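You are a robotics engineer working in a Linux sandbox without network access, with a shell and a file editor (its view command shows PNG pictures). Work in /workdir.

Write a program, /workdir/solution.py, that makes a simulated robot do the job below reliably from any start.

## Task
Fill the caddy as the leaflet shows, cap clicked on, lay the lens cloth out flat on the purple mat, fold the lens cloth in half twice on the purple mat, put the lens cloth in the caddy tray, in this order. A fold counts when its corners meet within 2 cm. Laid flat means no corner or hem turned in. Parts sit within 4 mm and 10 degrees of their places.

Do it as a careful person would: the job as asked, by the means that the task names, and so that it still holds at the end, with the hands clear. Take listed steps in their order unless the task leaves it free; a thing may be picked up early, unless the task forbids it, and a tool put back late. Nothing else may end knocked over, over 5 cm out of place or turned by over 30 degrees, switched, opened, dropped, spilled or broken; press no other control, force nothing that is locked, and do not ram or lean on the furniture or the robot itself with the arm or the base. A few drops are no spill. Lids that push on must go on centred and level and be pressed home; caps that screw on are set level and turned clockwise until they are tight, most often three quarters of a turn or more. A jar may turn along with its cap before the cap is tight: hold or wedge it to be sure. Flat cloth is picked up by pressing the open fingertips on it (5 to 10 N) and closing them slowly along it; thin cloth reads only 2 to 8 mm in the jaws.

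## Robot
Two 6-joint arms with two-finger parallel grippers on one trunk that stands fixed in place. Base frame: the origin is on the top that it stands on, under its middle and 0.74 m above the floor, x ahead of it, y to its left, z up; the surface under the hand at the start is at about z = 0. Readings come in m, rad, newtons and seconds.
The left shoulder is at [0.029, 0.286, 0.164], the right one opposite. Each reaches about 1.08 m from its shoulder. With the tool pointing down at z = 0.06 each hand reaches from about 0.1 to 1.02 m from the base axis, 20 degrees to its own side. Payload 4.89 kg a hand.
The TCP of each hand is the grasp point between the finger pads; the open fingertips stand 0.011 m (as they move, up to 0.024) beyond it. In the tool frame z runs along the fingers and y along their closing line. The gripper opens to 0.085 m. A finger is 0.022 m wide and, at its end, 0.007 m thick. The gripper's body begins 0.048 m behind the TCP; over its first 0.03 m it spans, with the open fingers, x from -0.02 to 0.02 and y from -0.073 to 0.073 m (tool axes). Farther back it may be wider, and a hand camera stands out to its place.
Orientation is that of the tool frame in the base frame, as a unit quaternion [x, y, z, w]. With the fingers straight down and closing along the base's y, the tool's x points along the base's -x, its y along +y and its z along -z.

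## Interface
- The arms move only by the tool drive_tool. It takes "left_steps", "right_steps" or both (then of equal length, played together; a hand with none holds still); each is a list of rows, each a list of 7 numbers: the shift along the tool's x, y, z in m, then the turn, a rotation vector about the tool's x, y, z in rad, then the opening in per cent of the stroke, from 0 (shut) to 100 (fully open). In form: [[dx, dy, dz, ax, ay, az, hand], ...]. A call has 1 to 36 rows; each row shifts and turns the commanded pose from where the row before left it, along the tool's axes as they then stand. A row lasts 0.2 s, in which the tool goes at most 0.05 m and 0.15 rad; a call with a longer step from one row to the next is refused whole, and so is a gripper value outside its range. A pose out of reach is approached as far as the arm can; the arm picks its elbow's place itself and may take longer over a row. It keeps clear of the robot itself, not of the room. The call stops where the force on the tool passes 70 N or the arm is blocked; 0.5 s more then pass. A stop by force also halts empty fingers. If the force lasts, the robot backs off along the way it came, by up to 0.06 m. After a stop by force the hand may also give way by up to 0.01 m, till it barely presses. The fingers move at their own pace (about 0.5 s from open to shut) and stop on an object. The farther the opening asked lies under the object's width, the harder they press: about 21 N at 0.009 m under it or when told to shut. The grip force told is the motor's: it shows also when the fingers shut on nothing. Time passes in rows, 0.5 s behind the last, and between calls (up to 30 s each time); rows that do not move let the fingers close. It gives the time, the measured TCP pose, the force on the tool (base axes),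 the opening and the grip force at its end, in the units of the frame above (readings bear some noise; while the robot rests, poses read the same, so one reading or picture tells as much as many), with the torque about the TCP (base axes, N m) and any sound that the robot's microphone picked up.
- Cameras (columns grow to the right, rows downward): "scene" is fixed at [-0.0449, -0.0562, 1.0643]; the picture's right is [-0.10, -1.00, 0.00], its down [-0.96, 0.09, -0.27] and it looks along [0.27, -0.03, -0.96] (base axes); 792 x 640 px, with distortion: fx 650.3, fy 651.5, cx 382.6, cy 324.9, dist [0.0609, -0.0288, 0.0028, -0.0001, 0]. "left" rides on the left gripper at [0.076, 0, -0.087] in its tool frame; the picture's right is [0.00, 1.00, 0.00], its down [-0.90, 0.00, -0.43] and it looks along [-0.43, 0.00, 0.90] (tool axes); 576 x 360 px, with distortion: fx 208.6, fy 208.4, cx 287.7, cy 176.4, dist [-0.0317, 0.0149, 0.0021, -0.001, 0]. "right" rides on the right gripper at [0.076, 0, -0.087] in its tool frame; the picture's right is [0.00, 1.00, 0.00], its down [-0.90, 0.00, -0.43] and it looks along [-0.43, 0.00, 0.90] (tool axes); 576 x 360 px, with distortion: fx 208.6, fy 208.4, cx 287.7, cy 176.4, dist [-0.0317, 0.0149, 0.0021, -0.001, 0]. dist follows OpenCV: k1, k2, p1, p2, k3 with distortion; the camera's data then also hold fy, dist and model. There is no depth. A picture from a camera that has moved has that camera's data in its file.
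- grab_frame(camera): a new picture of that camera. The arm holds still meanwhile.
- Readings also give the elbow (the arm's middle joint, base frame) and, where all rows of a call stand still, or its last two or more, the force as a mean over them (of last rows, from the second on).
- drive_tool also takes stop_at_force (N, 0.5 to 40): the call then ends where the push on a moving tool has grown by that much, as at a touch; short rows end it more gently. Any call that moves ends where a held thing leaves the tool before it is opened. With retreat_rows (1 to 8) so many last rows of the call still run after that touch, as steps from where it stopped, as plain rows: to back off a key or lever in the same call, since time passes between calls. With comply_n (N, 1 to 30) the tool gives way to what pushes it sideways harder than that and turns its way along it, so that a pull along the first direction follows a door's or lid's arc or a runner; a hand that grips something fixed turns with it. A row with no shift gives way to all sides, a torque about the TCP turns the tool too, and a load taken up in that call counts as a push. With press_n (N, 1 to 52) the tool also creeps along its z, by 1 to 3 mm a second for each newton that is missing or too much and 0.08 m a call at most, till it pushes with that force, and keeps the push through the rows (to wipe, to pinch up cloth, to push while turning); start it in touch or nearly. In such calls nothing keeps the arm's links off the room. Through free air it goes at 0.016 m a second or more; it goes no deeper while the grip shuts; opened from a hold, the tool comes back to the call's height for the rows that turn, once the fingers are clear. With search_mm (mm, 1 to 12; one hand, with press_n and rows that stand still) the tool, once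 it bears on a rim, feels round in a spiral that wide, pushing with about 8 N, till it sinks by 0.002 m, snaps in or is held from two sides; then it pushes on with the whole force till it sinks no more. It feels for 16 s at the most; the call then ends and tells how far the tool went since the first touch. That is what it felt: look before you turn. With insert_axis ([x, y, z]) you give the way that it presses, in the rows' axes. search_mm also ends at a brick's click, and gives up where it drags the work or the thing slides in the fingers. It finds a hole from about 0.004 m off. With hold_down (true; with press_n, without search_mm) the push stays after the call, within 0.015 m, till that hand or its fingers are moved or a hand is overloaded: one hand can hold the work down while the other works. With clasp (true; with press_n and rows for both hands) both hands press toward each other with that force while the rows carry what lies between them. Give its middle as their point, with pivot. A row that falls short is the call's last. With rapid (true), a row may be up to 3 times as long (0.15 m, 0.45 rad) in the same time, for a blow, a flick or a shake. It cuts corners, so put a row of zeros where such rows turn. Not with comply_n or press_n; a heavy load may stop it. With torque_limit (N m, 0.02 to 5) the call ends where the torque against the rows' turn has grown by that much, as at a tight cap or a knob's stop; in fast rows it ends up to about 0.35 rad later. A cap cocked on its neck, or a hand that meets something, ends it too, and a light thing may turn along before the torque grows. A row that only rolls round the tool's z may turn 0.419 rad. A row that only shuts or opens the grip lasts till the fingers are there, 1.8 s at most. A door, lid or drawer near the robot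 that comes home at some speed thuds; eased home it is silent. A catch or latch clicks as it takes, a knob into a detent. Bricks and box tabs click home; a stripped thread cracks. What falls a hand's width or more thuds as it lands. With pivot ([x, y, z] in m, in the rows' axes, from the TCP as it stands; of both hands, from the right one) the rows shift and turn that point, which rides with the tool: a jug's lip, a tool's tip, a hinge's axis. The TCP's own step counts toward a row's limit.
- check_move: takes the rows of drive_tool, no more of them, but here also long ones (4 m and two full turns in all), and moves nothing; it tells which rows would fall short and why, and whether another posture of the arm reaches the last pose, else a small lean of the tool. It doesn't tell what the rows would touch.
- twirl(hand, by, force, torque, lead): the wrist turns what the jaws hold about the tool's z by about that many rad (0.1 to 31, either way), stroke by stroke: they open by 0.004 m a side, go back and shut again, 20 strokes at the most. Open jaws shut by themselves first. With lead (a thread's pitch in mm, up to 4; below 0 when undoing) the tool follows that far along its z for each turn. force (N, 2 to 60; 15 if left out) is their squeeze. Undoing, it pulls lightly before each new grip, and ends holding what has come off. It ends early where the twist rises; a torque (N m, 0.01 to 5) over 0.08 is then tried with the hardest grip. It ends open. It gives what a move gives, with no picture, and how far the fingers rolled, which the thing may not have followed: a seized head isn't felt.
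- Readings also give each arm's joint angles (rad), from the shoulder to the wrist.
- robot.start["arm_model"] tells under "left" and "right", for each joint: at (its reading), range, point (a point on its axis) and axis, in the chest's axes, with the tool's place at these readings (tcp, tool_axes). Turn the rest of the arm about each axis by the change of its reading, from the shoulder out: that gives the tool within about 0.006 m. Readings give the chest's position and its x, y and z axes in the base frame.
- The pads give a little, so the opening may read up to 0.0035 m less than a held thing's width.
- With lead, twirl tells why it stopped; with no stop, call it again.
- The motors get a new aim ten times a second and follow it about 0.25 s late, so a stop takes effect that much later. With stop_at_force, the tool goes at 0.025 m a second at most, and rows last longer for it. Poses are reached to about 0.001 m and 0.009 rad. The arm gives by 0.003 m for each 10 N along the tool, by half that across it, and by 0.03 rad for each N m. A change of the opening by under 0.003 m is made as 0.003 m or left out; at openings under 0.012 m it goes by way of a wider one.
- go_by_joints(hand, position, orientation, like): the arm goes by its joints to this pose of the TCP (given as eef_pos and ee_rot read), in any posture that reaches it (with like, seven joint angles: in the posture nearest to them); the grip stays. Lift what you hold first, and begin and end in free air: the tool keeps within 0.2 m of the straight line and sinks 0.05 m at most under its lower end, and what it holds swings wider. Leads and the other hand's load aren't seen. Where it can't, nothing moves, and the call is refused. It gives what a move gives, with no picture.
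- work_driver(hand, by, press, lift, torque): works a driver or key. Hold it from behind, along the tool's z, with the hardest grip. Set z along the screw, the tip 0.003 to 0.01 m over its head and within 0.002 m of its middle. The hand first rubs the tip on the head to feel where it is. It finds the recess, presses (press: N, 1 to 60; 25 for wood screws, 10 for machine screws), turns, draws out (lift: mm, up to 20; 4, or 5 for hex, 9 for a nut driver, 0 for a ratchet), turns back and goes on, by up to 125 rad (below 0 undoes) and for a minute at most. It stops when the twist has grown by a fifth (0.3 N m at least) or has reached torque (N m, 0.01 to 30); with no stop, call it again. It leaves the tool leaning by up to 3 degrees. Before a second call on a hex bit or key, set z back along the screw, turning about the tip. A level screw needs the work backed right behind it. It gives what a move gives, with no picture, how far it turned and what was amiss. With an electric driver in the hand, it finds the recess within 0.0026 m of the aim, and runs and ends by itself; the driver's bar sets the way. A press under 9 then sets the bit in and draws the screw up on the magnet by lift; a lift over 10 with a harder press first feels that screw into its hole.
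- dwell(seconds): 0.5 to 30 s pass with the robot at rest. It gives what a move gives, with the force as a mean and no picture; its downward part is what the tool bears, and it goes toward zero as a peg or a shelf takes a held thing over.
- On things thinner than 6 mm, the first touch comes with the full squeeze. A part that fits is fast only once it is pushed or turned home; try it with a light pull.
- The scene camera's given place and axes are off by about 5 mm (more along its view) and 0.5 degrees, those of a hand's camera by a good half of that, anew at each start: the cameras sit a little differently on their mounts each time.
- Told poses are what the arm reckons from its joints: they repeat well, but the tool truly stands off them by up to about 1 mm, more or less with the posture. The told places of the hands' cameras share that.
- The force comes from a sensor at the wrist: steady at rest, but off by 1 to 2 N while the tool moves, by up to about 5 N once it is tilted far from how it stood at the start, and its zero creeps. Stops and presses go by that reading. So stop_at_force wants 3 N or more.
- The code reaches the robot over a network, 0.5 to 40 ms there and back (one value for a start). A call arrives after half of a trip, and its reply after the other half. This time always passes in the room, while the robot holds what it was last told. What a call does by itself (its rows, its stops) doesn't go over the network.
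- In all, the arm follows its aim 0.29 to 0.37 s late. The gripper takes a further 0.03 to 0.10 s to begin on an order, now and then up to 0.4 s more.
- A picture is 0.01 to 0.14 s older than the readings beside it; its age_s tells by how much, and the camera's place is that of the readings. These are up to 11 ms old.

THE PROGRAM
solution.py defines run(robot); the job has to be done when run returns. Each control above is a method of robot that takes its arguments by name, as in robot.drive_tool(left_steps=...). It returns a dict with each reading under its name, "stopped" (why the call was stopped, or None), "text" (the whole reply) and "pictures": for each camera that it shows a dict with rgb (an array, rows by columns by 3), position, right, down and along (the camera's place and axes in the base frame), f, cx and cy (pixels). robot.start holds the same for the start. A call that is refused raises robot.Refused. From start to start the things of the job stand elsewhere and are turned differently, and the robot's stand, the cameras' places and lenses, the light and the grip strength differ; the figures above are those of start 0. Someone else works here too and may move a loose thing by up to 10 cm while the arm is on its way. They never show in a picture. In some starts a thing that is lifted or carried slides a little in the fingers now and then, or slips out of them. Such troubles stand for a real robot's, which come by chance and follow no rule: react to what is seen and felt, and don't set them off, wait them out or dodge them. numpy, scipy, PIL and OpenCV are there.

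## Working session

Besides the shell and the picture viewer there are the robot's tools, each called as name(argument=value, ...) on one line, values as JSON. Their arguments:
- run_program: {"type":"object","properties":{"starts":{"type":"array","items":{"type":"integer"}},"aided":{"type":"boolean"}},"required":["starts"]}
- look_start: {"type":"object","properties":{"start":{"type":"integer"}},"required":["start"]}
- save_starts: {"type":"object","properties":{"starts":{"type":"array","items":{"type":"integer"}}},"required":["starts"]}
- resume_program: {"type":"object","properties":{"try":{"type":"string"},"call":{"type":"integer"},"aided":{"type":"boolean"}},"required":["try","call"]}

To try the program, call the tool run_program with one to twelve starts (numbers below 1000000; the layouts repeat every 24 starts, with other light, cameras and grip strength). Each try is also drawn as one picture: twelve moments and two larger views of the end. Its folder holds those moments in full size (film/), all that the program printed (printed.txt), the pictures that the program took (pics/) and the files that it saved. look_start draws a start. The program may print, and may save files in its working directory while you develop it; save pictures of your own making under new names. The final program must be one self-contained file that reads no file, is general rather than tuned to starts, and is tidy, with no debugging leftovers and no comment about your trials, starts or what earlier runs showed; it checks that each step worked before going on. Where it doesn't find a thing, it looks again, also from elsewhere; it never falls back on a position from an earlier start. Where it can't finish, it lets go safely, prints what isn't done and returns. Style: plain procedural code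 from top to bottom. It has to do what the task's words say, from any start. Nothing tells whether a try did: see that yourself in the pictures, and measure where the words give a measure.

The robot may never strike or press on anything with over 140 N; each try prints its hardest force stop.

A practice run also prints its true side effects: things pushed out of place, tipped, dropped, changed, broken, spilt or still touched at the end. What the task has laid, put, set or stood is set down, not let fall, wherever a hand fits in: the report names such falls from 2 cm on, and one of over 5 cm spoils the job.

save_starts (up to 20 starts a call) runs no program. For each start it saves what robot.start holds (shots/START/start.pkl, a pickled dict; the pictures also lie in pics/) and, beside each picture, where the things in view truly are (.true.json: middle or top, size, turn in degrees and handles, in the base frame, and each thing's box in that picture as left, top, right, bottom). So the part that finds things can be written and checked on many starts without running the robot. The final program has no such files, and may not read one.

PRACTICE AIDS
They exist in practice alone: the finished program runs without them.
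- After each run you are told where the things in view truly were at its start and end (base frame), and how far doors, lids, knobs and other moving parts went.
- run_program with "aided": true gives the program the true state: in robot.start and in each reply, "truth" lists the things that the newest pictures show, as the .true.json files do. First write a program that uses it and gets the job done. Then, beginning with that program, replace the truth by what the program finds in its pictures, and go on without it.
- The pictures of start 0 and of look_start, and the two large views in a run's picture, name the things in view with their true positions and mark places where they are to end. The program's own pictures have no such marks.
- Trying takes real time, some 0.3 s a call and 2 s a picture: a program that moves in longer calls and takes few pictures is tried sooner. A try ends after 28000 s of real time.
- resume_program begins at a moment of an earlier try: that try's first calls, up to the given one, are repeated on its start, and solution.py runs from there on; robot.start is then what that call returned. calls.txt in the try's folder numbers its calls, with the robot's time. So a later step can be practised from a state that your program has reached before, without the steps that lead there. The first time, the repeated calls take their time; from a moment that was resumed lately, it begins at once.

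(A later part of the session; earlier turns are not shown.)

```bash
cd /workdir; cat src/cloth.py
```

```text
# ---------------------------------------------------------------- seeing the cloth

SIDE_SEEN = 0.266       # between neighbouring corners of the flat cloth's outline, which rounds them a little
DIAGONAL_SEEN = 0.376
FLAT_AREA = 0.0725
STEP = 0.002            # spacing of the points of an outline


def cloth_outline(pic, z=0.004):
    """The cloth's outline in plan, anticlockwise and evenly spaced, or None."""
    grid = plan_grid(on_mat(-0.08, 0.0), (0.42, 0.5), 0.001)
    mask = largest(from_above(pic, cv2.GaussianBlur(yellow(pic), (0, 0), 0.7), grid, z) > 0.5)
    if mask.sum() < 2000:
        return None
    line = ndimage.gaussian_filter1d(outline_of(mask, grid), 1.5, axis=0, mode="wrap")
    line = line if area_of(line) > 0 else line[::-1]
    run = np.append(0, np.cumsum(np.linalg.norm(np.diff(line, axis=0, append=line[:1]), axis=1)))
    even = np.arange(0, run[-1], STEP)
    return np.stack([np.interp(even, run[:-1], line[:, k], period=run[-1]) for k in (0, 1)], -1)


def area_of(line):
    following = np.roll(line, -1, 0)
    return float(np.sum(line[:, 0] * following[:, 1] - line[:, 1] * following[:, 0]) / 2)


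def tips_of(line):
    """The outline's convex corners: their indices and inner angles."""
    back, ahead = (np.roll(line, k * 15, 0) - np.roll(line, k * 3, 0) for k in (1, -1))
    angle = (np.arctan2(back[:, 1], back[:, 0]) - np.arctan2(ahead[:, 1], ahead[:, 0])) % (2 * np.pi)
    a, b = np.roll(line, 10, 0) - line, np.roll(line, -10, 0) - line
    sharp = (np.arctan2(a[:, 1], a[:, 0]) - np.arctan2(b[:, 1], b[:, 0])) % (2 * np.pi)
    peaks = np.flatnonzero((sharp == ndimage.minimum_filter1d(sharp, 21, mode="wrap")) & (sharp < 2.6))
    return {i: angle[i] for i in peaks}


def corners_of(line):
    """The corners of a box-like outline: near right, far right, far left, near left."""
    turn = wrap(4 * np.radians(cv2.minAreaRect(line.astype(np.float32))[2])) / 4
    return np.array([line[np.argmax(line @ way(turn + k))] for k in np.radians([-135, -45, 45, 135])])


def inside(line, points):
    contour = line.astype(np.float32)
    return np.array([cv2.pointPolygonTest(contour, (float(x), float(y)), False) > 0 for x, y in points])


def crossing(line, a, b):
    """Where the straight line from a to b meets the outline at its two ends."""
    u = unit(b - a)
    s = (line[np.abs((line - a) @ across(u)) < 0.015] - a) @ u
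    return [a + u * np.median(s[half]) for half in (s < np.mean(s), s >= np.mean(s))]


def spans_of(line, corners, shares):
    """The outline's widths from the side between the first two corners to the opposite one, at these shares of its length."""
    first, second, third, fourth = corners
    return [dist(*crossing(line, first + t * (second - first), fourth + t * (third - fourth))) for t in shares]


def stand_by(hand):
    return pose([*on_mat(0.08, 0.38 * SIDE[hand]), 0.3], -1.57 if hand == "left" else 0.0)


def raised(hand, z):
    return at_height(here(hand), max(z, here(hand)[2]))


def view_from(stand):
    """A picture by the right hand, the left one standing by; arms that hinder each other part sideways first."""
    for _ in range(3):
        drive({"left": [raised("left", 0.16), stand_by("left"), stand_by("left")],
               "right": [raised("right", 0.16), at_height(stand, max(0.16, stand[2])), stand]}, grip=STROKE)
        if dist(here("right")[:3], stand[:3]) < 0.02:
            break
        for h in HANDS:
            q = here(h)
            go(h, pose(q[:3] + at(0.03 * unit(q[:2] - here(OTHER[h])[:2]) + [0.0, 0.05 * SIDE[h]], 0.02), q[3]))
    return look("right")


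def view_cloth():
    """The cloth's outline as seen from above the mat."""
    S["tag"] = "view_cloth"
    S["above"] = view_from(pose([*on_mat(-0.01, 0.0), 0.36], 0.0))
    line = cloth_outline(S["above"])
    debug_view(line)
    return line


def find_heap():
    """The cloth's outline from close above it, wherever on the table it lies."""
    park("left")
    for dx, dy, z, heading in ((-0.1, 0.17, 0.25, 2.3), (0.0, 0.0, 0.36, 0.0), (0.1, 0.25, 0.36, 0.0), (0.1, -0.25, 0.36, 0.0)):
        travel("right", pose([*on_mat(dx, dy), z], heading), 0.2, grip=STROKE)
        line = cloth_outline(look("right"), 0.012)
        if line is None:
            continue
        for heading in (2.6, 1.6, 0.0):
            above = pose([*(line.mean(0) + [0.06, -0.01] if heading else line.mean(0) + [0.03, 0.0]), 0.2], heading)
            if not shortfall({"right": route_to("right", above, 0.2)}):
                travel("right", above, 0.2)
                closer = cloth_outline(look("right"), 0.012)
                return line if closer is None else closer
        return line
    raise Trouble("the lens cloth was not found")


# ---------------------------------------------------------------- holding the cloth

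TOUCH = 0.026           # height of the TCP when the shut fingertips touch the mat
PINCH = 0.04            # opening from which the fingers gather a ridge of cloth


def has_cloth(hand):
    return width(hand) > 0.0008


def clears(q, opening):
    """Whether the hand at this pose clears the caddy's rim and the parts."""
    fingers = placed(q[[0, 1, 3]], list(product((-0.015, 0.015), np.linspace(-1, 1, 9) * (opening / 2 + 0.016))))
    return hand_clearance(q, opening) > 0.006 and not np.any(within(S["caddy"], CADDY_SIZE, fingers) & ~over_tray(fingers))


def has_room(q, opening):
    """Whether the hand at this pose is clear, with its camera over the mat."""
    return clears(q, opening) and over_mat(q[:2] - 0.1 * way(q[3]), -0.05)


def approach(goals):
    return {h: [raised(h, 0.14), at_height(q, 0.14), q] for h, q in goals.items()}


def come_over(goals, opening):
    drive({h: route[:2] for h, route in approach(goals).items()}, grip=opening)


def press_down(hands, newtons=6):
    """Let the fingertips sink till they bear on what is under them."""
    for _ in range(3):
        still(hands, {h: [S["grip"][h]] * 4 for h in hands}, press_n=newtons)
        if all(force(h)[2] > newtons / 2 for h in hands):
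            return


def pinch(goals, opening=PINCH, tries=3):
    """Press the open fingertips on the cloth and shut them; a hand that stays empty tries again, wider."""
    for _ in range(tries):
        hands = list(goals)
        drive({h: [at_height(q, q[2] + 0.03), at_height(q, q[2] + 0.004)] for h, q in goals.items()}, grip=opening)
        press_down(hands)
        still(hands, [0.0] * 2, press_n=6)
        drive({h: [shifted(h, [0, 0, 0.02])] for h in hands}, hold=1)
        say("pinch")
        goals = {h: q for h, q in goals.items() if not has_cloth(h)}
        if not goals:
            return True
        opening += 0.008
    return False


def release(hands):
    """Open the fingers and rise."""
    still(hands, [0.03] * 2)
    drive({h: [shifted(h, [0, 0, 0.008])] for h in hands})
    drive({h: [shifted(h, [0, 0, 0.03]), at_height(here(h), 0.14)] for h in hands}, grip=0.04)


def move_pair(*stands, **options):
    """Lead both hands through the stands; if the cloth leaves one of them, they still go on to the last."""
    reply = drive({h: [stand[h] for stand in stands] for h in HANDS}, **options)
    if "left the tool" in (reply["stopped"] or "") and "stop_at_force" not in options:
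        reply = drive({h: [stands[-1][h]] for h in HANDS}, **options)
    return reply


def lift_off():
    move_pair({h: shifted(h, [0, 0, 0.008]) for h in HANDS}, {h: shifted(h, [0, 0, 0.05]) for h in HANDS})


def play(tracks, openings, **options):
    """Lead the hands through their poses, one to a row, while the fingers follow the openings."""
    S["grip"].update({h: openings[-1] for h in tracks})
    return note(S["robot"].drive_tool(**{h + "_steps": rows_between(h, t, openings) for h, t in tracks.items()}, **options))


def on_fingertip(point, heading, inward, lean, opening, offset):
    """The pose, fingers leaning inward, that has this point at the fingertips, offset inward from their middle."""
    q = pose(point, heading, lean * inward)
    q[:3] -= offset * np.append(np.cos(lean) * inward, np.sin(lean)) + (0.024 - 1.5 * opening ** 2) * axes_of(q)[:, 2]
    return q


def on_outer_finger(point, heading, inward, lean, opening):
    return on_fingertip(point, heading, inward, lean, opening, -opening / 2 - 0.007)


def good_footing(line, xy, heading, opening):
    """Whether both fingertips come down on the cloth, and on one level: the mat's edge is a step."""
    marks = [placed(np.array([*xy, heading]), [[s, side * (opening / 2 + t)] for s in (-0.009, -0.003, 0.003, 0.009) for t in (0.0, 0.005)])
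             for side in (-1, 1)]
    return (all(inside(line, mark).mean() >= 0.6 for mark in marks)
            and all(len({over_mat(mark, margin).any() for mark in marks}) == 1 for margin in (-0.003, 0.003)))


def beside_tip(line, tip, sense):
    """A pinch on the edge that leaves this tip in the given sense, as near to the tip as there is footing."""
    for run in range(14, 40, 2):
        a, b = (line[(tip + sense * k) % len(line)] for k in (run - 11, run + 13))
        inward = sense * across(unit(b - a))
        for depth in (0.007, 0.012):
            spot = (a + b) / 2 + depth * inward
            if good_footing(line, spot, angle_of(inward), PINCH):
                return pose([*spot, TOUCH], angle_of(-inward))
    return None


def flipped(q, half_turns):
    return q + np.array([0, 0, 0, np.pi * half_turns, 0, 0])


def missed_before(xy):
    return sum(dist(xy, spot) < 0.015 for spot in S["missed"])


# ---------------------------------------------------------------- laying the cloth flat

def draw_tail(pinches):
    """Take the cloth at the first of these pinches that the hand can reach, let it hang, and draw it out over the mat."""
    for q in pinches:
        if abs(roll_of("right", q)) < ROLL_RANGE - 0.1 and clears(q, PINCH) and not shortfall({"right": route_to("right", q, 0.14)}):
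            break
    else:
        return False
    travel("right", at_height(q, 0.14), grip=PINCH)
    if not pinch({"right": q}, tries=2):
        S["missed"].append(q[:2])
        release(["right"])
        return False
    go("right", at_height(here("right"), 0.44))
    go("right", pose([*on_mat(0.0, 0.24), 0.44], 0.0), hold=2)
    go("right", pose([*on_mat(-0.03, -0.13), TOUCH + 0.008], 0.0), step=0.035)
    release(["right"])
    travel("left", stand_by("left"), 0.3)
    S["trail"], S["missed"] = np.array([0.0, 1.0]), []
    return True


def draw_out():
    """Draw the heap out by a pinch beside one of its tips or, failing that, near its middle."""
    for _ in range(6):
        line = find_heap()
        pinches = [(angle, beside_tip(line, tip, sense)) for tip, angle in tips_of(line).items() for sense in (1, -1)]
        pinches += [(6.0, pose([*(line.mean(0) + 0.02 * way(heading)), TOUCH], heading)) for heading in np.arange(4) * np.pi / 4]
        options = [(angle - 8 * q[0] + 3 * missed_before(q[:2]), flipped(q, k)) for angle, q in pinches if q is not None for k in (0, 1)]
        if draw_tail(q for _, q in sorted(options, key=lambda option: option[0])):
            return
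    raise Trouble("the lens cloth could not be picked up")


def unfold():
    """Open the folded cloth by drawing it out by the corner of its top layer alone."""
    line = view_cloth()
    park("left")
    if line is None or not draw_tail([pose([*(corners_of(line)[2] - [0.036, 0.046]), TOUCH + 0.004], 0.0)]):
        draw_out()


def edge_options(line):
    """Pairs of the outline's tips, best first: the more they look like the ends of one hem, the better."""
    tips, options = tips_of(line), []
    for i, first in tips.items():
        for j, second in tips.items():
            length = dist(line[i], line[j])
            arc = np.roll(line, -i, 0)[:(j - i) % len(line) + 1]
            if not 0.17 < length < 0.31 or len(arc) * STEP > 1.6 * length:
                continue
            bulge = np.abs((arc - line[i]) @ across(unit(line[i] - line[j]))).max()
            behind = sorted((line @ S["trail"]).max() - line[[i, j]] @ S["trail"])
            options.append((abs(SIDE_SEEN - length) / 0.02 + bulge / 0.012 + (abs(first - 1.57) + abs(second - 1.57)) / 0.5
                            + behind[0] / 0.015 + behind[1] / 0.15, i, j))
    return sorted(options)


def plan_spread(line):
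    """Pinches for both hands at the ends of an edge, and the sense in which to lay the cloth; or None."""
    plans = []
    for cost, i, j in edge_options(line)[:6]:
        ends = [beside_tip(line, i, 1), beside_tip(line, j, -1)]
        if any(q is None for q in ends) or dist(ends[0][:2], ends[1][:2]) < 0.14:
            continue
        for order, sense in ((ends, -1), (ends[::-1], 1)):
            turn = wrap(angle_of(order[0][:2] - order[1][:2]) - np.pi / 2)
            for flips in ((0, 0), (0, 1), (1, 0), (1, 1)):
                goals = {h: flipped(q, k) for h, q, k in zip(HANDS, order, flips)}
                laid = {h: pose([*on_mat(0.12 * sense, 0.02 + 0.11 * SIDE[h]), TOUCH], q[3] - turn) for h, q in goals.items()}
                roll = max(max(abs(roll_of(h, q) - t * turn) for t in (0, 1)) for h, q in goals.items())
                if (abs(turn) < 1.9 and roll < ROLL_RANGE - 0.15 and wrist_gap(goals) > ARM_GAP
                        and all(clears(q, PINCH) for q in [*goals.values(), *laid.values()])):
                    plans.append((cost + 0.3 * (abs(turn) + sum(flips) + sense) + 3 * sum(missed_before(q[:2]) for q in ends)
                                  + sum(not has_room(q, PINCH) for q in [*goals.values(), *laid.values()]), goals, sense))
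    for cost, goals, sense in sorted(plans, key=lambda plan: plan[0])[:16]:
        if not shortfall(approach(goals)):
            log("plan %.1f" % cost, sense)
            return goals, sense
    return None


def stroke_apart():
    """Open the fingers on the mat so that the outer ones stroke the held corners out flat."""
    press_down(HANDS, 3)
    openings = [0.012, 0.012, *np.linspace(0.016, 0.056, 11), *[0.056] * 4]
    strokes = [0.012, 0.013, *np.linspace(0.018, 0.062, 11), *np.linspace(0.065, 0.074, 4)]
    tracks = {}
    for h in HANDS:
        q, inward = here(h), -SIDE[h] * way(S["mat"][2] + np.pi / 2)
        tracks[h] = [on_outer_finger(at(q[:2] - stroke * inward, q[2] - 0.024), q[3], inward, 0.0, opening)
                     for stroke, opening in zip(strokes, openings)]
    play(tracks, openings[:1] + openings[:-1], press_n=6)
    say("stroked")
    lift_off()


def spread(goals, sense):
    """Lift the cloth by the ends of an edge, draw it taut, and lay it down trailing over the mat."""
    come_over(goals, PINCH)
    if not pinch(goals):
        S["missed"] += [q[:2] for h, q in goals.items() if not has_cloth(h)]
        drive({h: [shifted(h, [0, 0, -0.015])] for h in HANDS})
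        return release(HANDS)
    a, b = here("left")[:2], here("right")[:2]
    span, turn = dist(a, b), wrap(angle_of(a - b) - np.pi / 2)
    headings = {h: here(h)[3] - turn for h in HANDS}

    def stand(middle, z, span, turn=S["mat"][2]):
        return {h: pose([*(middle + SIDE[h] * span / 2 * way(np.pi / 2 + turn)), z], headings[h] + turn) for h in HANDS}

    start, over = on_mat(-0.16 * sense, 0.02), ((a + b) / 2 + on_mat(0.0, 0.02)) / 2
    move_pair(stand(over, 0.2, span, turn * 0.8), stand((over + start) / 2, 0.33, span - 0.005, turn * 0.4),
              stand(start, 0.33, span - 0.01), hold=2)
    say("taut", move_pair(stand(start, 0.33, 0.4), step=0.004, stop_at_force=3.0))
    span = dist(here("left")[:2], here("right")[:2]) - 0.007 if all(has_cloth(h) for h in HANDS) else 0.2
    y = max(0.015, span / 2 - 0.11)
    end = on_mat(0.11 * sense, y)
    move_pair(stand(start, 0.33, span))
    move_pair(stand(start, 0.28, span), stand(on_mat(0.06 * sense, y), 0.075, span), stand(end, 0.055, span), step=0.025)
    move_pair(stand(end, 0.047, span), stand(end, TOUCH + 0.003, max(span - 0.02, 0.14)), step=0.008)
    stroke_apart()
    S["trail"], S["missed"] = np.array([-sense, 0.0]), []


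def draw_along(goals, shifts, newtons, step):
    """Press the fingertips on the cloth and draw them along it; tells whether the arms reach."""
    ends = {h: q + np.pad(shifts[h], (0, 4)) for h, q in goals.items()}
    if (min(wrist_gap(goals), wrist_gap(ends)) < ARM_GAP or not all(clears(q, 0.03) for q in [*goals.values(), *ends.values()])
            or shortfall({h: route + [ends[h]] for h, route in approach(goals).items()})):
        return False
    come_over(goals, 0.03)
    move_pair({h: at_height(q, q[2] + 0.003) for h, q in goals.items()})
    press_down(HANDS, newtons)
    move_pair({h: shifted(h, [*shifts[h], 0.0]) for h in HANDS}, step=step, press_n=newtons)
    lift_off()
    say("drawn")
    return True


def leaning_on(spot, heading, toward, lean):
    """The pose, fingers leaning toward that side, at which the lower corners of their tips touch the spot."""
    return pose([*(spot + (0.011 * np.cos(lean) - 0.023 * np.sin(lean)) * toward), TOUCH + 0.002], heading, lean * toward)


def slides_for(line, length, earlier):
    """Ways to slide the cloth along the mat, best first: the direction, the two leading corners and their shifts."""
    c, slides = corners_of(line), []
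    for k, limit in enumerate((0.15, 0.157, 0.17, 0.157)):
        ahead = way(S["mat"][2] + (k - 1) * np.pi / 2)
        first, second = np.roll(c, -k, 0)[:2]
        middle = (first + second) / 2
        aside = (middle - on_mat(0.0, 0.01)) @ across(ahead)
        room = min(length, limit - (middle - S["mat"][:2]) @ ahead)
        middle = middle + room * ahead + (np.clip(aside, -0.018, 0.018) - aside) * across(ahead)
        shifts = [middle - 0.139 * across(ahead) - first, middle + 0.139 * across(ahead) - second]
        spans = spans_of(line, np.roll(c, -k, 0), (0.15, 0.5, 0.85))
        if room > 0.012 and max(np.linalg.norm(shifts, axis=1)) < 0.13:
            repeats = sum(abs(ahead @ trail) for trail in earlier[-3:])
            slides.append((np.mean(spans) + min(spans) - 0.3 * room + 0.004 * repeats, ahead, [first, second], shifts))
    return [slide[1:] for slide in sorted(slides, key=lambda slide: slide[0])]


def smooth(line, earlier):
    """Slide the cloth by two corners while drawing them apart, which unrolls its hems and irons out its ridges."""
    variant = np.random.RandomState(int(1e7 * abs(S["mat"][2])) + S["robot"].calls).randint(4)
    inset = (0.04, 0.027)[variant % 2]
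    length = 0.028 if variant > 1 and area_of(line) > 0.945 * FLAT_AREA else 0.07
    for ahead, corners, shifts in slides_for(line, length, earlier):
        heading = angle_of(across(ahead))
        heading += np.pi * (way(heading) @ [1.0, -1.0] < 0)
        outward = [-across(ahead), across(ahead)]
        for lean, ends in product((0.25, 0.12, 0.0), ((0, 1), (1, 0))):
            goals = {h: leaning_on(corners[k] - inset * ahead - 0.02 * outward[k], heading, outward[k], lean) for h, k in zip(HANDS, ends)}
            if goals["left"][1] > goals["right"][1] - 0.1 and draw_along(goals, {h: shifts[k] for h, k in zip(HANDS, ends)}, 5, 0.01):
                log("smooth", np.round(ahead), lean, ends, np.round(1000 * np.array(shifts)).ravel(), "VAR", inset, length)
                S["trail"] = -ahead
                return True
    return False


def lacks_of(c):
    """By how much each pair of corners lies closer together than on the flat cloth."""
    return [(DIAGONAL_SEEN if j == i + 2 else SIDE_SEEN) - dist(c[i], c[j]) for i in range(4) for j in range(i + 1, 4)]


def bluntness(line, corner):
    """How far the outline stays from the point where the two hems at this corner would meet."""
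    i = np.argmin(np.linalg.norm(line - corner, axis=1))
    hems = [line[(i + sense * np.arange(9, 26)) % len(line)] for sense in (1, -1)]
    normals = [np.linalg.svd(hem - hem.mean(0))[2][1] for hem in hems]
    point = np.linalg.lstsq(normals, [n @ hem.mean(0) for n, hem in zip(normals, hems)], rcond=None)[0]
    return np.linalg.norm(line - point, axis=1).min()


def lies_flat(line):
    c = corners_of(line)
    return (area_of(line) > 0.99 * FLAT_AREA and max(lacks_of(c)) < 0.007 and over_mat(c).all()
            and max(bluntness(line, corner) for corner in c) < 0.01)


def far_corner_heights(line):
    """How high the tips of the two far corners stand, from their shift between the view from above and a slanting one."""
    S["tag"] = "far"
    pic = view_from(pose([*on_mat(-0.02, 0.02), 0.17], 0.0, (0.55, 0.0)))
    slanted, c, heights = cloth_outline(pic), corners_of(line), []
    for k in (1, 2):
        tip = slanted[np.argmax(slanted @ (c[k] - c[k - 2]))]
        slants = [(c[k] - p["position"][:2]) / p["position"][2] for p in (S["above"], pic)]
        change = slants[1] - slants[0]
        heights.append(0.004 + (tip - c[k]) @ change / (change @ change))
    say("far"); log("HEIGHTS", np.round(1000 * np.array(heights), 1))
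    return np.array(heights)


def gains(shortages):
    """Whether smoothing is still worth while, by the share of the area that was missing after each stroke."""
    return shortages[-1] < 0.26 and len(shortages) < 12 and (len(shortages) < 5 or shortages[-1] < max(0.03, 0.75 * shortages[-5]))


def lay_flat():
    """Spread and smooth the cloth till its outline is the whole square and its far corners lie down; gives that outline."""
    shortages, trails, idle, bearable = [], [], 0, 0.0115
    for _ in range(80):
        line = view_cloth()
        if line is None or over_mat(line).mean() < 0.4 or idle > 2:
            draw_out()
            shortages, trails, idle = [], [], 0
            continue
        debug_time()
        shortages.append(1.0 - area_of(line) / FLAT_AREA)
        if lies_flat(line):
            heights = far_corner_heights(line)
            if heights.max() < bearable:
                return line
            bearable += 0.002
            S["trail"] = np.array([0.0, np.sign(heights[1] - heights[0])])      # take it up by the side with the curled corner
        elif gains(shortages) and smooth(line, trails):
            trails.append(S["trail"])
            continue
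        plan = plan_spread(line)
        if plan:
            spread(*plan)
        shortages, trails, idle = [], [], 3 if not plan else idle + 1 if S["missed"] else 0
    raise Trouble("the lens cloth could not be laid flat")
```

```bash
cd /workdir; cat src/parts.py src/room.py
```

```text
# ---------------------------------------------------------------- filling the caddy

CARRY = 0.19            # a carried part passes over all the others at this height
FLOORS = {"brush": 0.0155, "tube": 0.004, "bottle": 0.004, "cap": 0.0815}


def jaw_opening(name):
    return 2 * PARTS[name]["radius"] + 0.013


def hand_clearance(q, opening, name=None):
    """The least gap in plan between the hand at this pose and the parts other than the named one."""
    half = opening / 2
    # each block of the hand: height of its underside over the TCP, reach back and ahead, half width
    blocks = [(-0.024, -0.012, 0.012, half + 0.012), (0.008, -0.02, 0.02, half + 0.034),
              (0.04, -0.04, 0.04, half + 0.036), (0.068, -0.1, 0.04, 0.04)]
    gap = 0.015
    for other, place in S["parts"].items():
        if other == name:
            continue
        spine = placed(place, [[s, 0.0] for s in (np.linspace(-0.045, 0.045, 7) if other == "brush" else [0.0])])
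        s, t = (spine - q[:2]) @ way(q[3]), np.abs((spine - q[:2]) @ across(way(q[3])))
        for under, back, ahead, side in blocks:
            if q[2] + under < PARTS[other]["height"] + 0.003:
                out = np.c_[np.maximum(back - s, s - ahead), t - side]
                apart = np.linalg.norm(np.maximum(out, 0), axis=1) + np.minimum(out.max(1), 0)
                gap = min(gap, apart.min() - PARTS[other]["radius"])
    return gap


def cloth_under_fingers(q, name):
    """The share of the fingers' landing places that the cloth covers."""
    if q[2] > 0.06 or not len(S["cloth"]):
        return 0.0
    s, t = (S["cloth"] - q[:2]) @ way(q[3]), (S["cloth"] - q[:2]) @ across(way(q[3]))
    return np.sum((np.abs(s) < 0.013) & (np.abs(t) < jaw_opening(name) / 2 + 0.01)) * 0.003 ** 2 / (0.026 * 0.034)


def grasp_pose(name, place, heading, along=0.0):
    return pose([*placed(place, [along, 0.0]), PARTS[name]["grasp"]], heading)


def viewing_pose(name, grasp):
    back = {"brush": 0.0, "cap": -0.02}.get(name, 0.03)
    return pose([*(grasp[:2] - back * way(grasp[3])), 0.14], grasp[3])


def choose_grasp(hand, name):
    """The heading and the point along the part with the most room, among those that the arm can take."""
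    place = S["parts"][name]
    if name == "brush":
        options = [(place[2] + turn, along) for turn in (0.0, np.pi) for along in (-0.01, 0.005, -0.025)]
    else:
        options = [(heading, 0.0) for heading in np.radians(np.arange(0, 360, 15))]

    def merit(option):
        q = grasp_pose(name, place, *option)
        return (hand_clearance(q, jaw_opening(name), name) - 0.03 * cloth_under_fingers(q, name)
                - 0.001 * abs(roll_of(hand, q)) - 0.1 * abs(option[1] + 0.01))

    for option in sorted(options, key=merit, reverse=True):
        q = grasp_pose(name, place, *option)
        if abs(roll_of(hand, q)) < ROLL_RANGE - 0.1 and not shortfall(
                {hand: route_to(hand, viewing_pose(name, q), 0.14) + [at_height(q, 0.14), q, at_height(q, CARRY)]}):
            return option
    return None


def holds(hand, name):
    return abs(width(hand) - 2 * PARTS[name]["radius"]) < 0.004


def hover_over(hand, name):
    """Come over the part and follow it if it has been moved; gives the grasp pose, or None."""
    park(OTHER[hand])
    option = None
    for _ in range(5):
        old, option = S["parts"][name], option or choose_grasp(hand, name)
        if option is None:
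            return None
        travel(hand, viewing_pose(name, grasp_pose(name, old, *option)), 0.14, grip=STROKE)
        pic = look(hand)
        place = sight_near(pic, name, old[:2], 0.13, S["feet"].get(name, 0.0))
        debug_part(name, old, place)
        if place is None:
            del S["parts"][name]
            return None
        S["parts"][name], S["cloth"] = place, cloth_cells(pic)
        q = grasp_pose(name, place, option[0] + place[2] - old[2], option[1])
        if dist(place[:2], old[:2]) > 0.008 or abs(wrap(place[2] - old[2])) > 0.15:
            option = None
        elif cloth_under_fingers(q, name) < 0.1 or (better := choose_grasp(hand, name)) in (option, None):
            return q
        else:
            option = better
    return q if option else None


def take(hand, name):
    """Pick the part up; gives how it sits in the hand (ahead, slid down, turn), or None."""
    q = hover_over(hand, name)
    if q is None:
        return None
    foot = S["feet"].pop(name, 0.0)
    q[2] += foot
    log("clearance %.3f cloth %.2f" % (hand_clearance(q, jaw_opening(name), name), cloth_under_fingers(q, name)))
    go(hand, at_height(q, 0.14), at_height(q, q[2] + 0.015), grip=jaw_opening(name))
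    go(hand, q, step=0.01)
    still([hand], [0.0, 0.0])
    say("shut")
    if holds(hand, name):
        place = None if name == "brush" else sight_near(look(hand), name, S["parts"][name][:2], 0.02, foot)
        place = S["parts"][name] if place is None else place
        debug_part(name, S["parts"][name], place)
        q = here(hand)
        go(hand, at_height(q, q[2] + 0.025), at_height(q, CARRY))
        if holds(hand, name):
            return np.array([(place[:2] - q[:2]) @ way(q[3]), 0.0, np.pi * np.round((place[2] - q[3]) / np.pi)])
    let_go(hand, name)
    return None


def let_go(hand, name):
    still([hand], [jaw_opening(name)] * 2)
    go(hand, shifted(hand, [0, 0, 0.02]), at_height(here(hand), max(0.15, here(hand)[2] + 0.04)))


def pose_for(name, held, place, foot):
    """The hand's pose that puts the part that it holds at this place."""
    heading = place[2] - held[2] * (name == "brush")
    return pose([*(place[:2] - held[0] * way(heading)), foot + PARTS[name]["grasp"] + held[1]], heading)


def slide_in_hand(pic, hand, name, held):
    """How far an upright part has slid down in the fingers since it was taken."""
    q = here(hand)
    axis = q[:2] + held[0] * way(q[3])
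    best, slide = 0.004, 0.0
    for drop in np.arange(0.0, 0.02, 0.002) if name != "brush" else []:
        place = sight_near(pic, name, axis, 0.015, q[2] - PARTS[name]["grasp"] - drop)
        if place is not None and dist(place[:2], axis) < best:
            best, slide = dist(place[:2], axis), drop
    return slide


def set_aside(hand, name, held):
    """Stand the held part on the mat, where both hands reach it."""
    spots = [on_mat(dx, dy) for dy in (0.1, 0.0) for dx in (0.03, 0.12, -0.06)]
    spot = next(s for s in spots if all(dist(s, p[:2]) > 0.08 for n, p in S["parts"].items() if n != name))
    place = np.array([*spot, -np.pi / 2 * SIDE[hand] + held[2] * (name == "brush")])
    q = pose_for(name, held, place, MAT_TOP)
    travel(hand, at_height(q, q[2] + 0.02), CARRY)
    go(hand, at_height(q, q[2] - 0.003), step=0.004, stop_at_force=3.0)
    let_go(hand, name)
    S["parts"][name] = place * [1, 1, name == "brush"]


def seat_of(name):
    turn = S["caddy"][2] - np.pi / 2 * (name == "brush")
    return np.array([*placed(S["caddy"], SEATS["bottle" if name == "cap" else name]), turn])


def view_caddy(turn=0.0):
    """A picture of the row of seats from in front of it, with the caddy's place brought up to date."""
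    for _ in range(4):
        old = S["caddy"]
        travel("right", pose([*placed(old, [0.13, 0.036 * np.sin(turn)]), 0.15], old[2] + turn), CARRY)
        pic = look("right")
        if not find_caddy(pic, 0.25):
            search_caddy()
        elif dist(old[:2], S["caddy"][:2]) < 0.01:
            return pic
    raise Trouble("the caddy's seats were not found")


def put_in(name, held):
    """Bring the held part over its seat and lower it in; tells whether it went down all the way."""
    rim = FLOORS["bottle"] + PARTS["bottle"]["height"] if name == "cap" else CADDY_TOP
    for _ in range(3):
        pic = view_caddy(-np.pi / 2 - held[2] if name == "brush" else 0.0)
        held[1] = slide_in_hand(pic, "right", name, held)
        log("slide", held)
        q = pose_for(name, held, seat_of(name), FLOORS[name])
        sunk = q[2] + {"brush": 0.003, "cap": 0.016}.get(name, 0.007)
        travel("right", pose_for(name, held, seat_of(name), rim + 0.014), 0.15)
        if not holds("right", name):
            return False
        if not go("right", at_height(q, q[2] - 0.008), step=0.004, stop_at_force=4.0)["stopped"]:
            continue
        say("down")
        touched = here("right")[2]
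        if touched > sunk:
            say("search", still(["right"], [0.0] * 3, press_n=8, search_mm=4))
        if here("right")[2] < max(sunk, touched - 0.012):
            if name == "cap":
                still(["right"], [0.0] * 4, press_n=14)
            return True
    return False


def sits_well(name):
    pic = view_caddy()
    seat = seat_of(name)
    place = sight_near(pic, name, seat[:2], 0.03, FLOORS[name])
    log("sits", name, None if place is None else np.round(1000 * (place - seat)[:2], 1))
    if place is None:
        return False
    S["parts"][name], S["feet"][name] = place, FLOORS[name]
    if name == "brush":
        return dist(place[:2], seat[:2]) < 0.003 and abs(wrap(place[2] - seat[2])) < 0.05
    return dist(place[:2], seat[:2]) < 0.007


def press_cap():
    """Press the cap home with the shut fingertips; tells whether it was heard to snap."""
    top = pose([*seat_of("cap")[:2], FLOORS["cap"] + PARTS["cap"]["height"] + 0.024], S["caddy"][2])
    travel("right", at_height(top, top[2] + 0.02), 0.16, grip=0.0)
    still(["right"], [0.0])
    go("right", at_height(top, top[2] + 0.003), step=0.01)
    for push in (25, 38, 50):
        say("press", still(["right"], [0.0] * 7, press_n=push))
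        if S["snapped"]:
            break
    go("right", at_height(top, 0.17))
    return S["snapped"]


def seat_part(name):
    """One attempt to bring the part to its seat; tells whether it sits there."""
    if name not in S["parts"] and survey([name]):
        draw_out()      # it may lie under the cloth
        if survey([name]):
            raise Trouble(f"the {name} was not found")
    hand = "right" if in_reach("right", S["parts"][name]) else "left"
    held = take(hand, name)
    if held is None:
        return False
    S["snapped"] = False
    if hand == "left" or not put_in(name, held):
        if holds(hand, name):
            set_aside(hand, name, held)
        return False
    let_go(hand, name)
    S["parts"][name], S["feet"][name] = seat_of(name), FLOORS[name]
    S["done"].append(name)
    clicked = name != "cap" or press_cap()
    if not (sits_well(name) and clicked):
        S["done"].remove(name)
    return name in S["done"]


def fill_caddy():
    survey(list(PARTS))
    say("surveyed")
    for name in PARTS:
        if not any(seat_part(name) for _ in range(7)):
            raise Trouble(f"the {name} could not be put in its place")
# ---------------------------------------------------------------- the mat and the caddy

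MAT_TOP = 0.002


def mat_edge(mat):
    """The mat's border; mat is x, y, turn, length and width."""
    points, normals = box_edge(np.zeros(2), np.ones(2), 0.06, 0.04)
    return placed(mat[:3], points * mat[3:5]), placed(mat[:3] * [0, 0, 1], normals)


def rough_box(pic, mask, z):
    """Middle, turn and sides of the rectangle round the largest patch of a colour, or None."""
    grid = plan_grid((0.35, -0.2), (0.4, 0.7), 0.004)
    patch = largest(ndimage.binary_opening(from_above(pic, mask, grid, z) > 0.5, iterations=2))
    if patch.sum() * 0.004 ** 2 < 0.01:
        return None
    middle, size, turn = cv2.minAreaRect(outline_of(patch, grid).astype(np.float32))
    quarters = int(np.round(turn / 90))
    return np.array([*middle, np.radians(turn - 90 * quarters), *(size[::-1] if quarters % 2 else size)])


def calibrate(views, mat):
    """Fit the mat and the mounts of both hand cameras to the mat's border in all the views."""
    def parts(x):
        return x[:5], dict(zip(HANDS, x[5:].reshape(2, 6)))

    def misses(x):
        mat, mounts = parts(x)
        points, normals = mat_edge(mat)
        out = [edge_misses(remounted(pic, mounts[hand]), pixels[ok], points[ok], normals[ok], z[ok]) / 0.4
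               for (hand, pic), (pixels, ok, z) in zip(views, found)]
        return np.concatenate(out + [x[5:] / np.tile([0.004] * 3 + [0.006] * 3, 2)])

    x = np.concatenate([mat, S["mount"]["left"], S["mount"]["right"]])
    for reach in (0.02, 0.009, 0.006):
        mat, mounts = parts(x)
        points, normals = mat_edge(mat)
        found = []
        for hand, raw in views:
            pic = remounted(raw, mounts[hand])
            r, g, b = channels(pic, 0.6)
            z = np.where(((pic["position"][:2] - points) * normals).sum(1) > 0, 0.0, MAT_TOP)
            found.append((*edge_pixels(pic, 0.35 * r + 0.65 * b - 1.1 * g, points, normals, z, reach), z))
        fit = least_squares(misses, x, loss="cauchy", x_scale=0.001)
        x = fit.x
    S["mat"], S["mount"] = parts(x)
    return float(np.median(np.abs(fit.fun)) * 0.4)


CADDY_SIZE = np.array([0.251, 0.195])
CADDY_TOP = 0.02
TRAY = np.array([-0.0275, 0.0])
TRAY_SIDE = 0.183
SEATS = {"brush": np.array([0.094, -0.002]), "tube": np.array([0.094, -0.075]), "bottle": np.array([0.094, 0.075])}


def fit_place(pic, place, edges, reaches):
    """Move a flat model till its edges lie on the picture's; gives the place and the share of edges that fit.

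    Each edge is an image that falls outward across it, points, normals, and its heights
    where it faces the camera and where it faces away."""
    for reach in reaches:
        found = []
        for image, points, normals, facing_z, away_z in edges:
            outward = placed(place * [0, 0, 1], normals)
            z = np.where(((pic["position"][:2] - placed(place, points)) * outward).sum(1) > 0, facing_z, away_z)
            pixels, ok = edge_pixels(pic, image, placed(place, points), outward, z, reach)
            found.append((pixels[ok], points[ok], outward[ok], z[ok]))
        pixels, points, outward, z = (np.concatenate(part) for part in zip(*found))
        if len(z) < 12:
            return place, 0.0
        start = place

        def misses(x):
            return np.append(edge_misses(pic, pixels, placed(x, points), outward, z), (x - start) * [20, 20, 2])

        place = least_squares(misses, start, loss="cauchy", f_scale=0.5, x_scale=0.001).x
    return place, float(np.mean(np.abs(misses(place)[:-3]) < 1.2))


def fit_caddy(pic, place):
    """The caddy's place from its border, its tray and the rims of its empty holes."""
    r, g, b = channels(pic, 0.6)
    border = [(g - r, *box_edge(np.zeros(2), CADDY_SIZE, 0.015, 0.008), 0.0, CADDY_TOP)]
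    place = fit_place(pic, place, border, (0.012, 0.006))[0]
    rims = {"tube": ring_edge(SEATS["tube"], 0.0232), "bottle": ring_edge(SEATS["bottle"], 0.0314),
            "brush": box_edge(SEATS["brush"], np.array([0.016, 0.104]), 0.004, 0.004),
            "tray": box_edge(TRAY, np.full(2, TRAY_SIDE), 0.008, 0.006)}
    inner = [(-np.log(g), *rim, CADDY_TOP, CADDY_TOP) for name, rim in rims.items() if name not in S["done"]]
    return fit_place(pic, place, border + inner, (0.0035, 0.0025))


def find_caddy(pic, least=0.6):
    """Note the caddy's place if the picture shows at least this share of it in its own colour."""
    cell, mask, covered = 0.003, teal(pic), yellow(pic)
    grid = plan_grid((0.35, -0.2), (0.4, 0.7), 0.01)
    middle = grid[largest(from_above(pic, mask, grid, CADDY_TOP) > 0.5)]
    best, place = least, None
    for turn in np.arange(-0.6, 0.61, 0.05) if len(middle) else []:
        grid = placed(np.append(middle.mean(0), turn), plan_grid((0.0, 0.0), (0.24, 0.24), cell))
        pixels = project(pic, np.dstack([grid, np.full(grid.shape[:2], CADDY_TOP)]))
        votes = sample(1.3 * mask + 0.3 * covered - 0.3, pixels) * in_sight(pixels)
        share = ndimage.uniform_filter(votes, np.round(CADDY_SIZE / cell).astype(int), mode="constant")
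        if share.max() > best:
            best, place = share.max(), np.append(grid.reshape(-1, 2)[share.argmax()], turn)
    if place is None:
        return False
    place, fitting = fit_caddy(pic, place)
    log("caddy", np.round(place, 4), "%.2f %.2f" % (best, fitting))
    if fitting > 0.6:
        S["caddy"] = place
    return fitting > 0.6


def raw_picture(hand):
    pic = S["robot"].grab_frame(camera=hand)["pictures"][hand]
    if hand not in S["gain"]:
        S["gain"][hand] = grey_gain(pic)
    return {**pic, "gain": S["gain"][hand]}


def look(hand):
    return remounted(raw_picture(hand), S["mount"][hand])


def on_mat(dx, dy):
    return placed(S["mat"][:3], [dx, dy])


def over_mat(points, margin=0.0):
    return within(S["mat"][:3], S["mat"][3:5], points, margin)


def over_tray(points, margin=0.0):
    return within(np.append(placed(S["caddy"], TRAY), S["caddy"][2]), TRAY_SIDE, points, margin)


def find_mat():
    """Find the mat and the caddy, and calibrate both hand cameras on the mat."""
    park("left")
    for x, y in ((0.36, -0.12), (0.4, -0.4), (0.36, 0.15), (0.46, -0.2)):
        travel("right", pose([x, y, 0.4], 0.0), 0.3)
        first = raw_picture("right")
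        mat = rough_box(first, purple(first), MAT_TOP)
        if mat is not None and min(mat[3:]) > 0.3:
            break
    else:
        raise Trouble("the purple mat was not found")
    S["mat"] = mat
    views = [("right", first)]
    for dx, dy, z, heading in ((0.0, -0.02, 0.28, -1.57), (0.12, -0.12, 0.12, 0.0), (0.12, 0.14, 0.12, 1.57), (0.0, 0.0, 0.28, 1.57)):
        travel("right", pose([*on_mat(dx, dy), z], heading), 0.12)
        views.append(("right", raw_picture("right")))
    if calibrate(views, mat) > 0.5:
        raise Trouble("the mat's border does not fit the pictures")
    S["views"] = views
    if not any(find_caddy(remounted(raw, S["mount"]["right"])) for _, raw in views):
        search_caddy()


def search_caddy():
    for dx, dy in ((0.0, -0.25), (0.05, -0.15), (0.05, -0.35)):
        travel("right", pose([*on_mat(dx, dy), 0.36], 0.0), 0.2)
        if find_caddy(look("right")):
            return
    raise Trouble("the caddy was not found")
```

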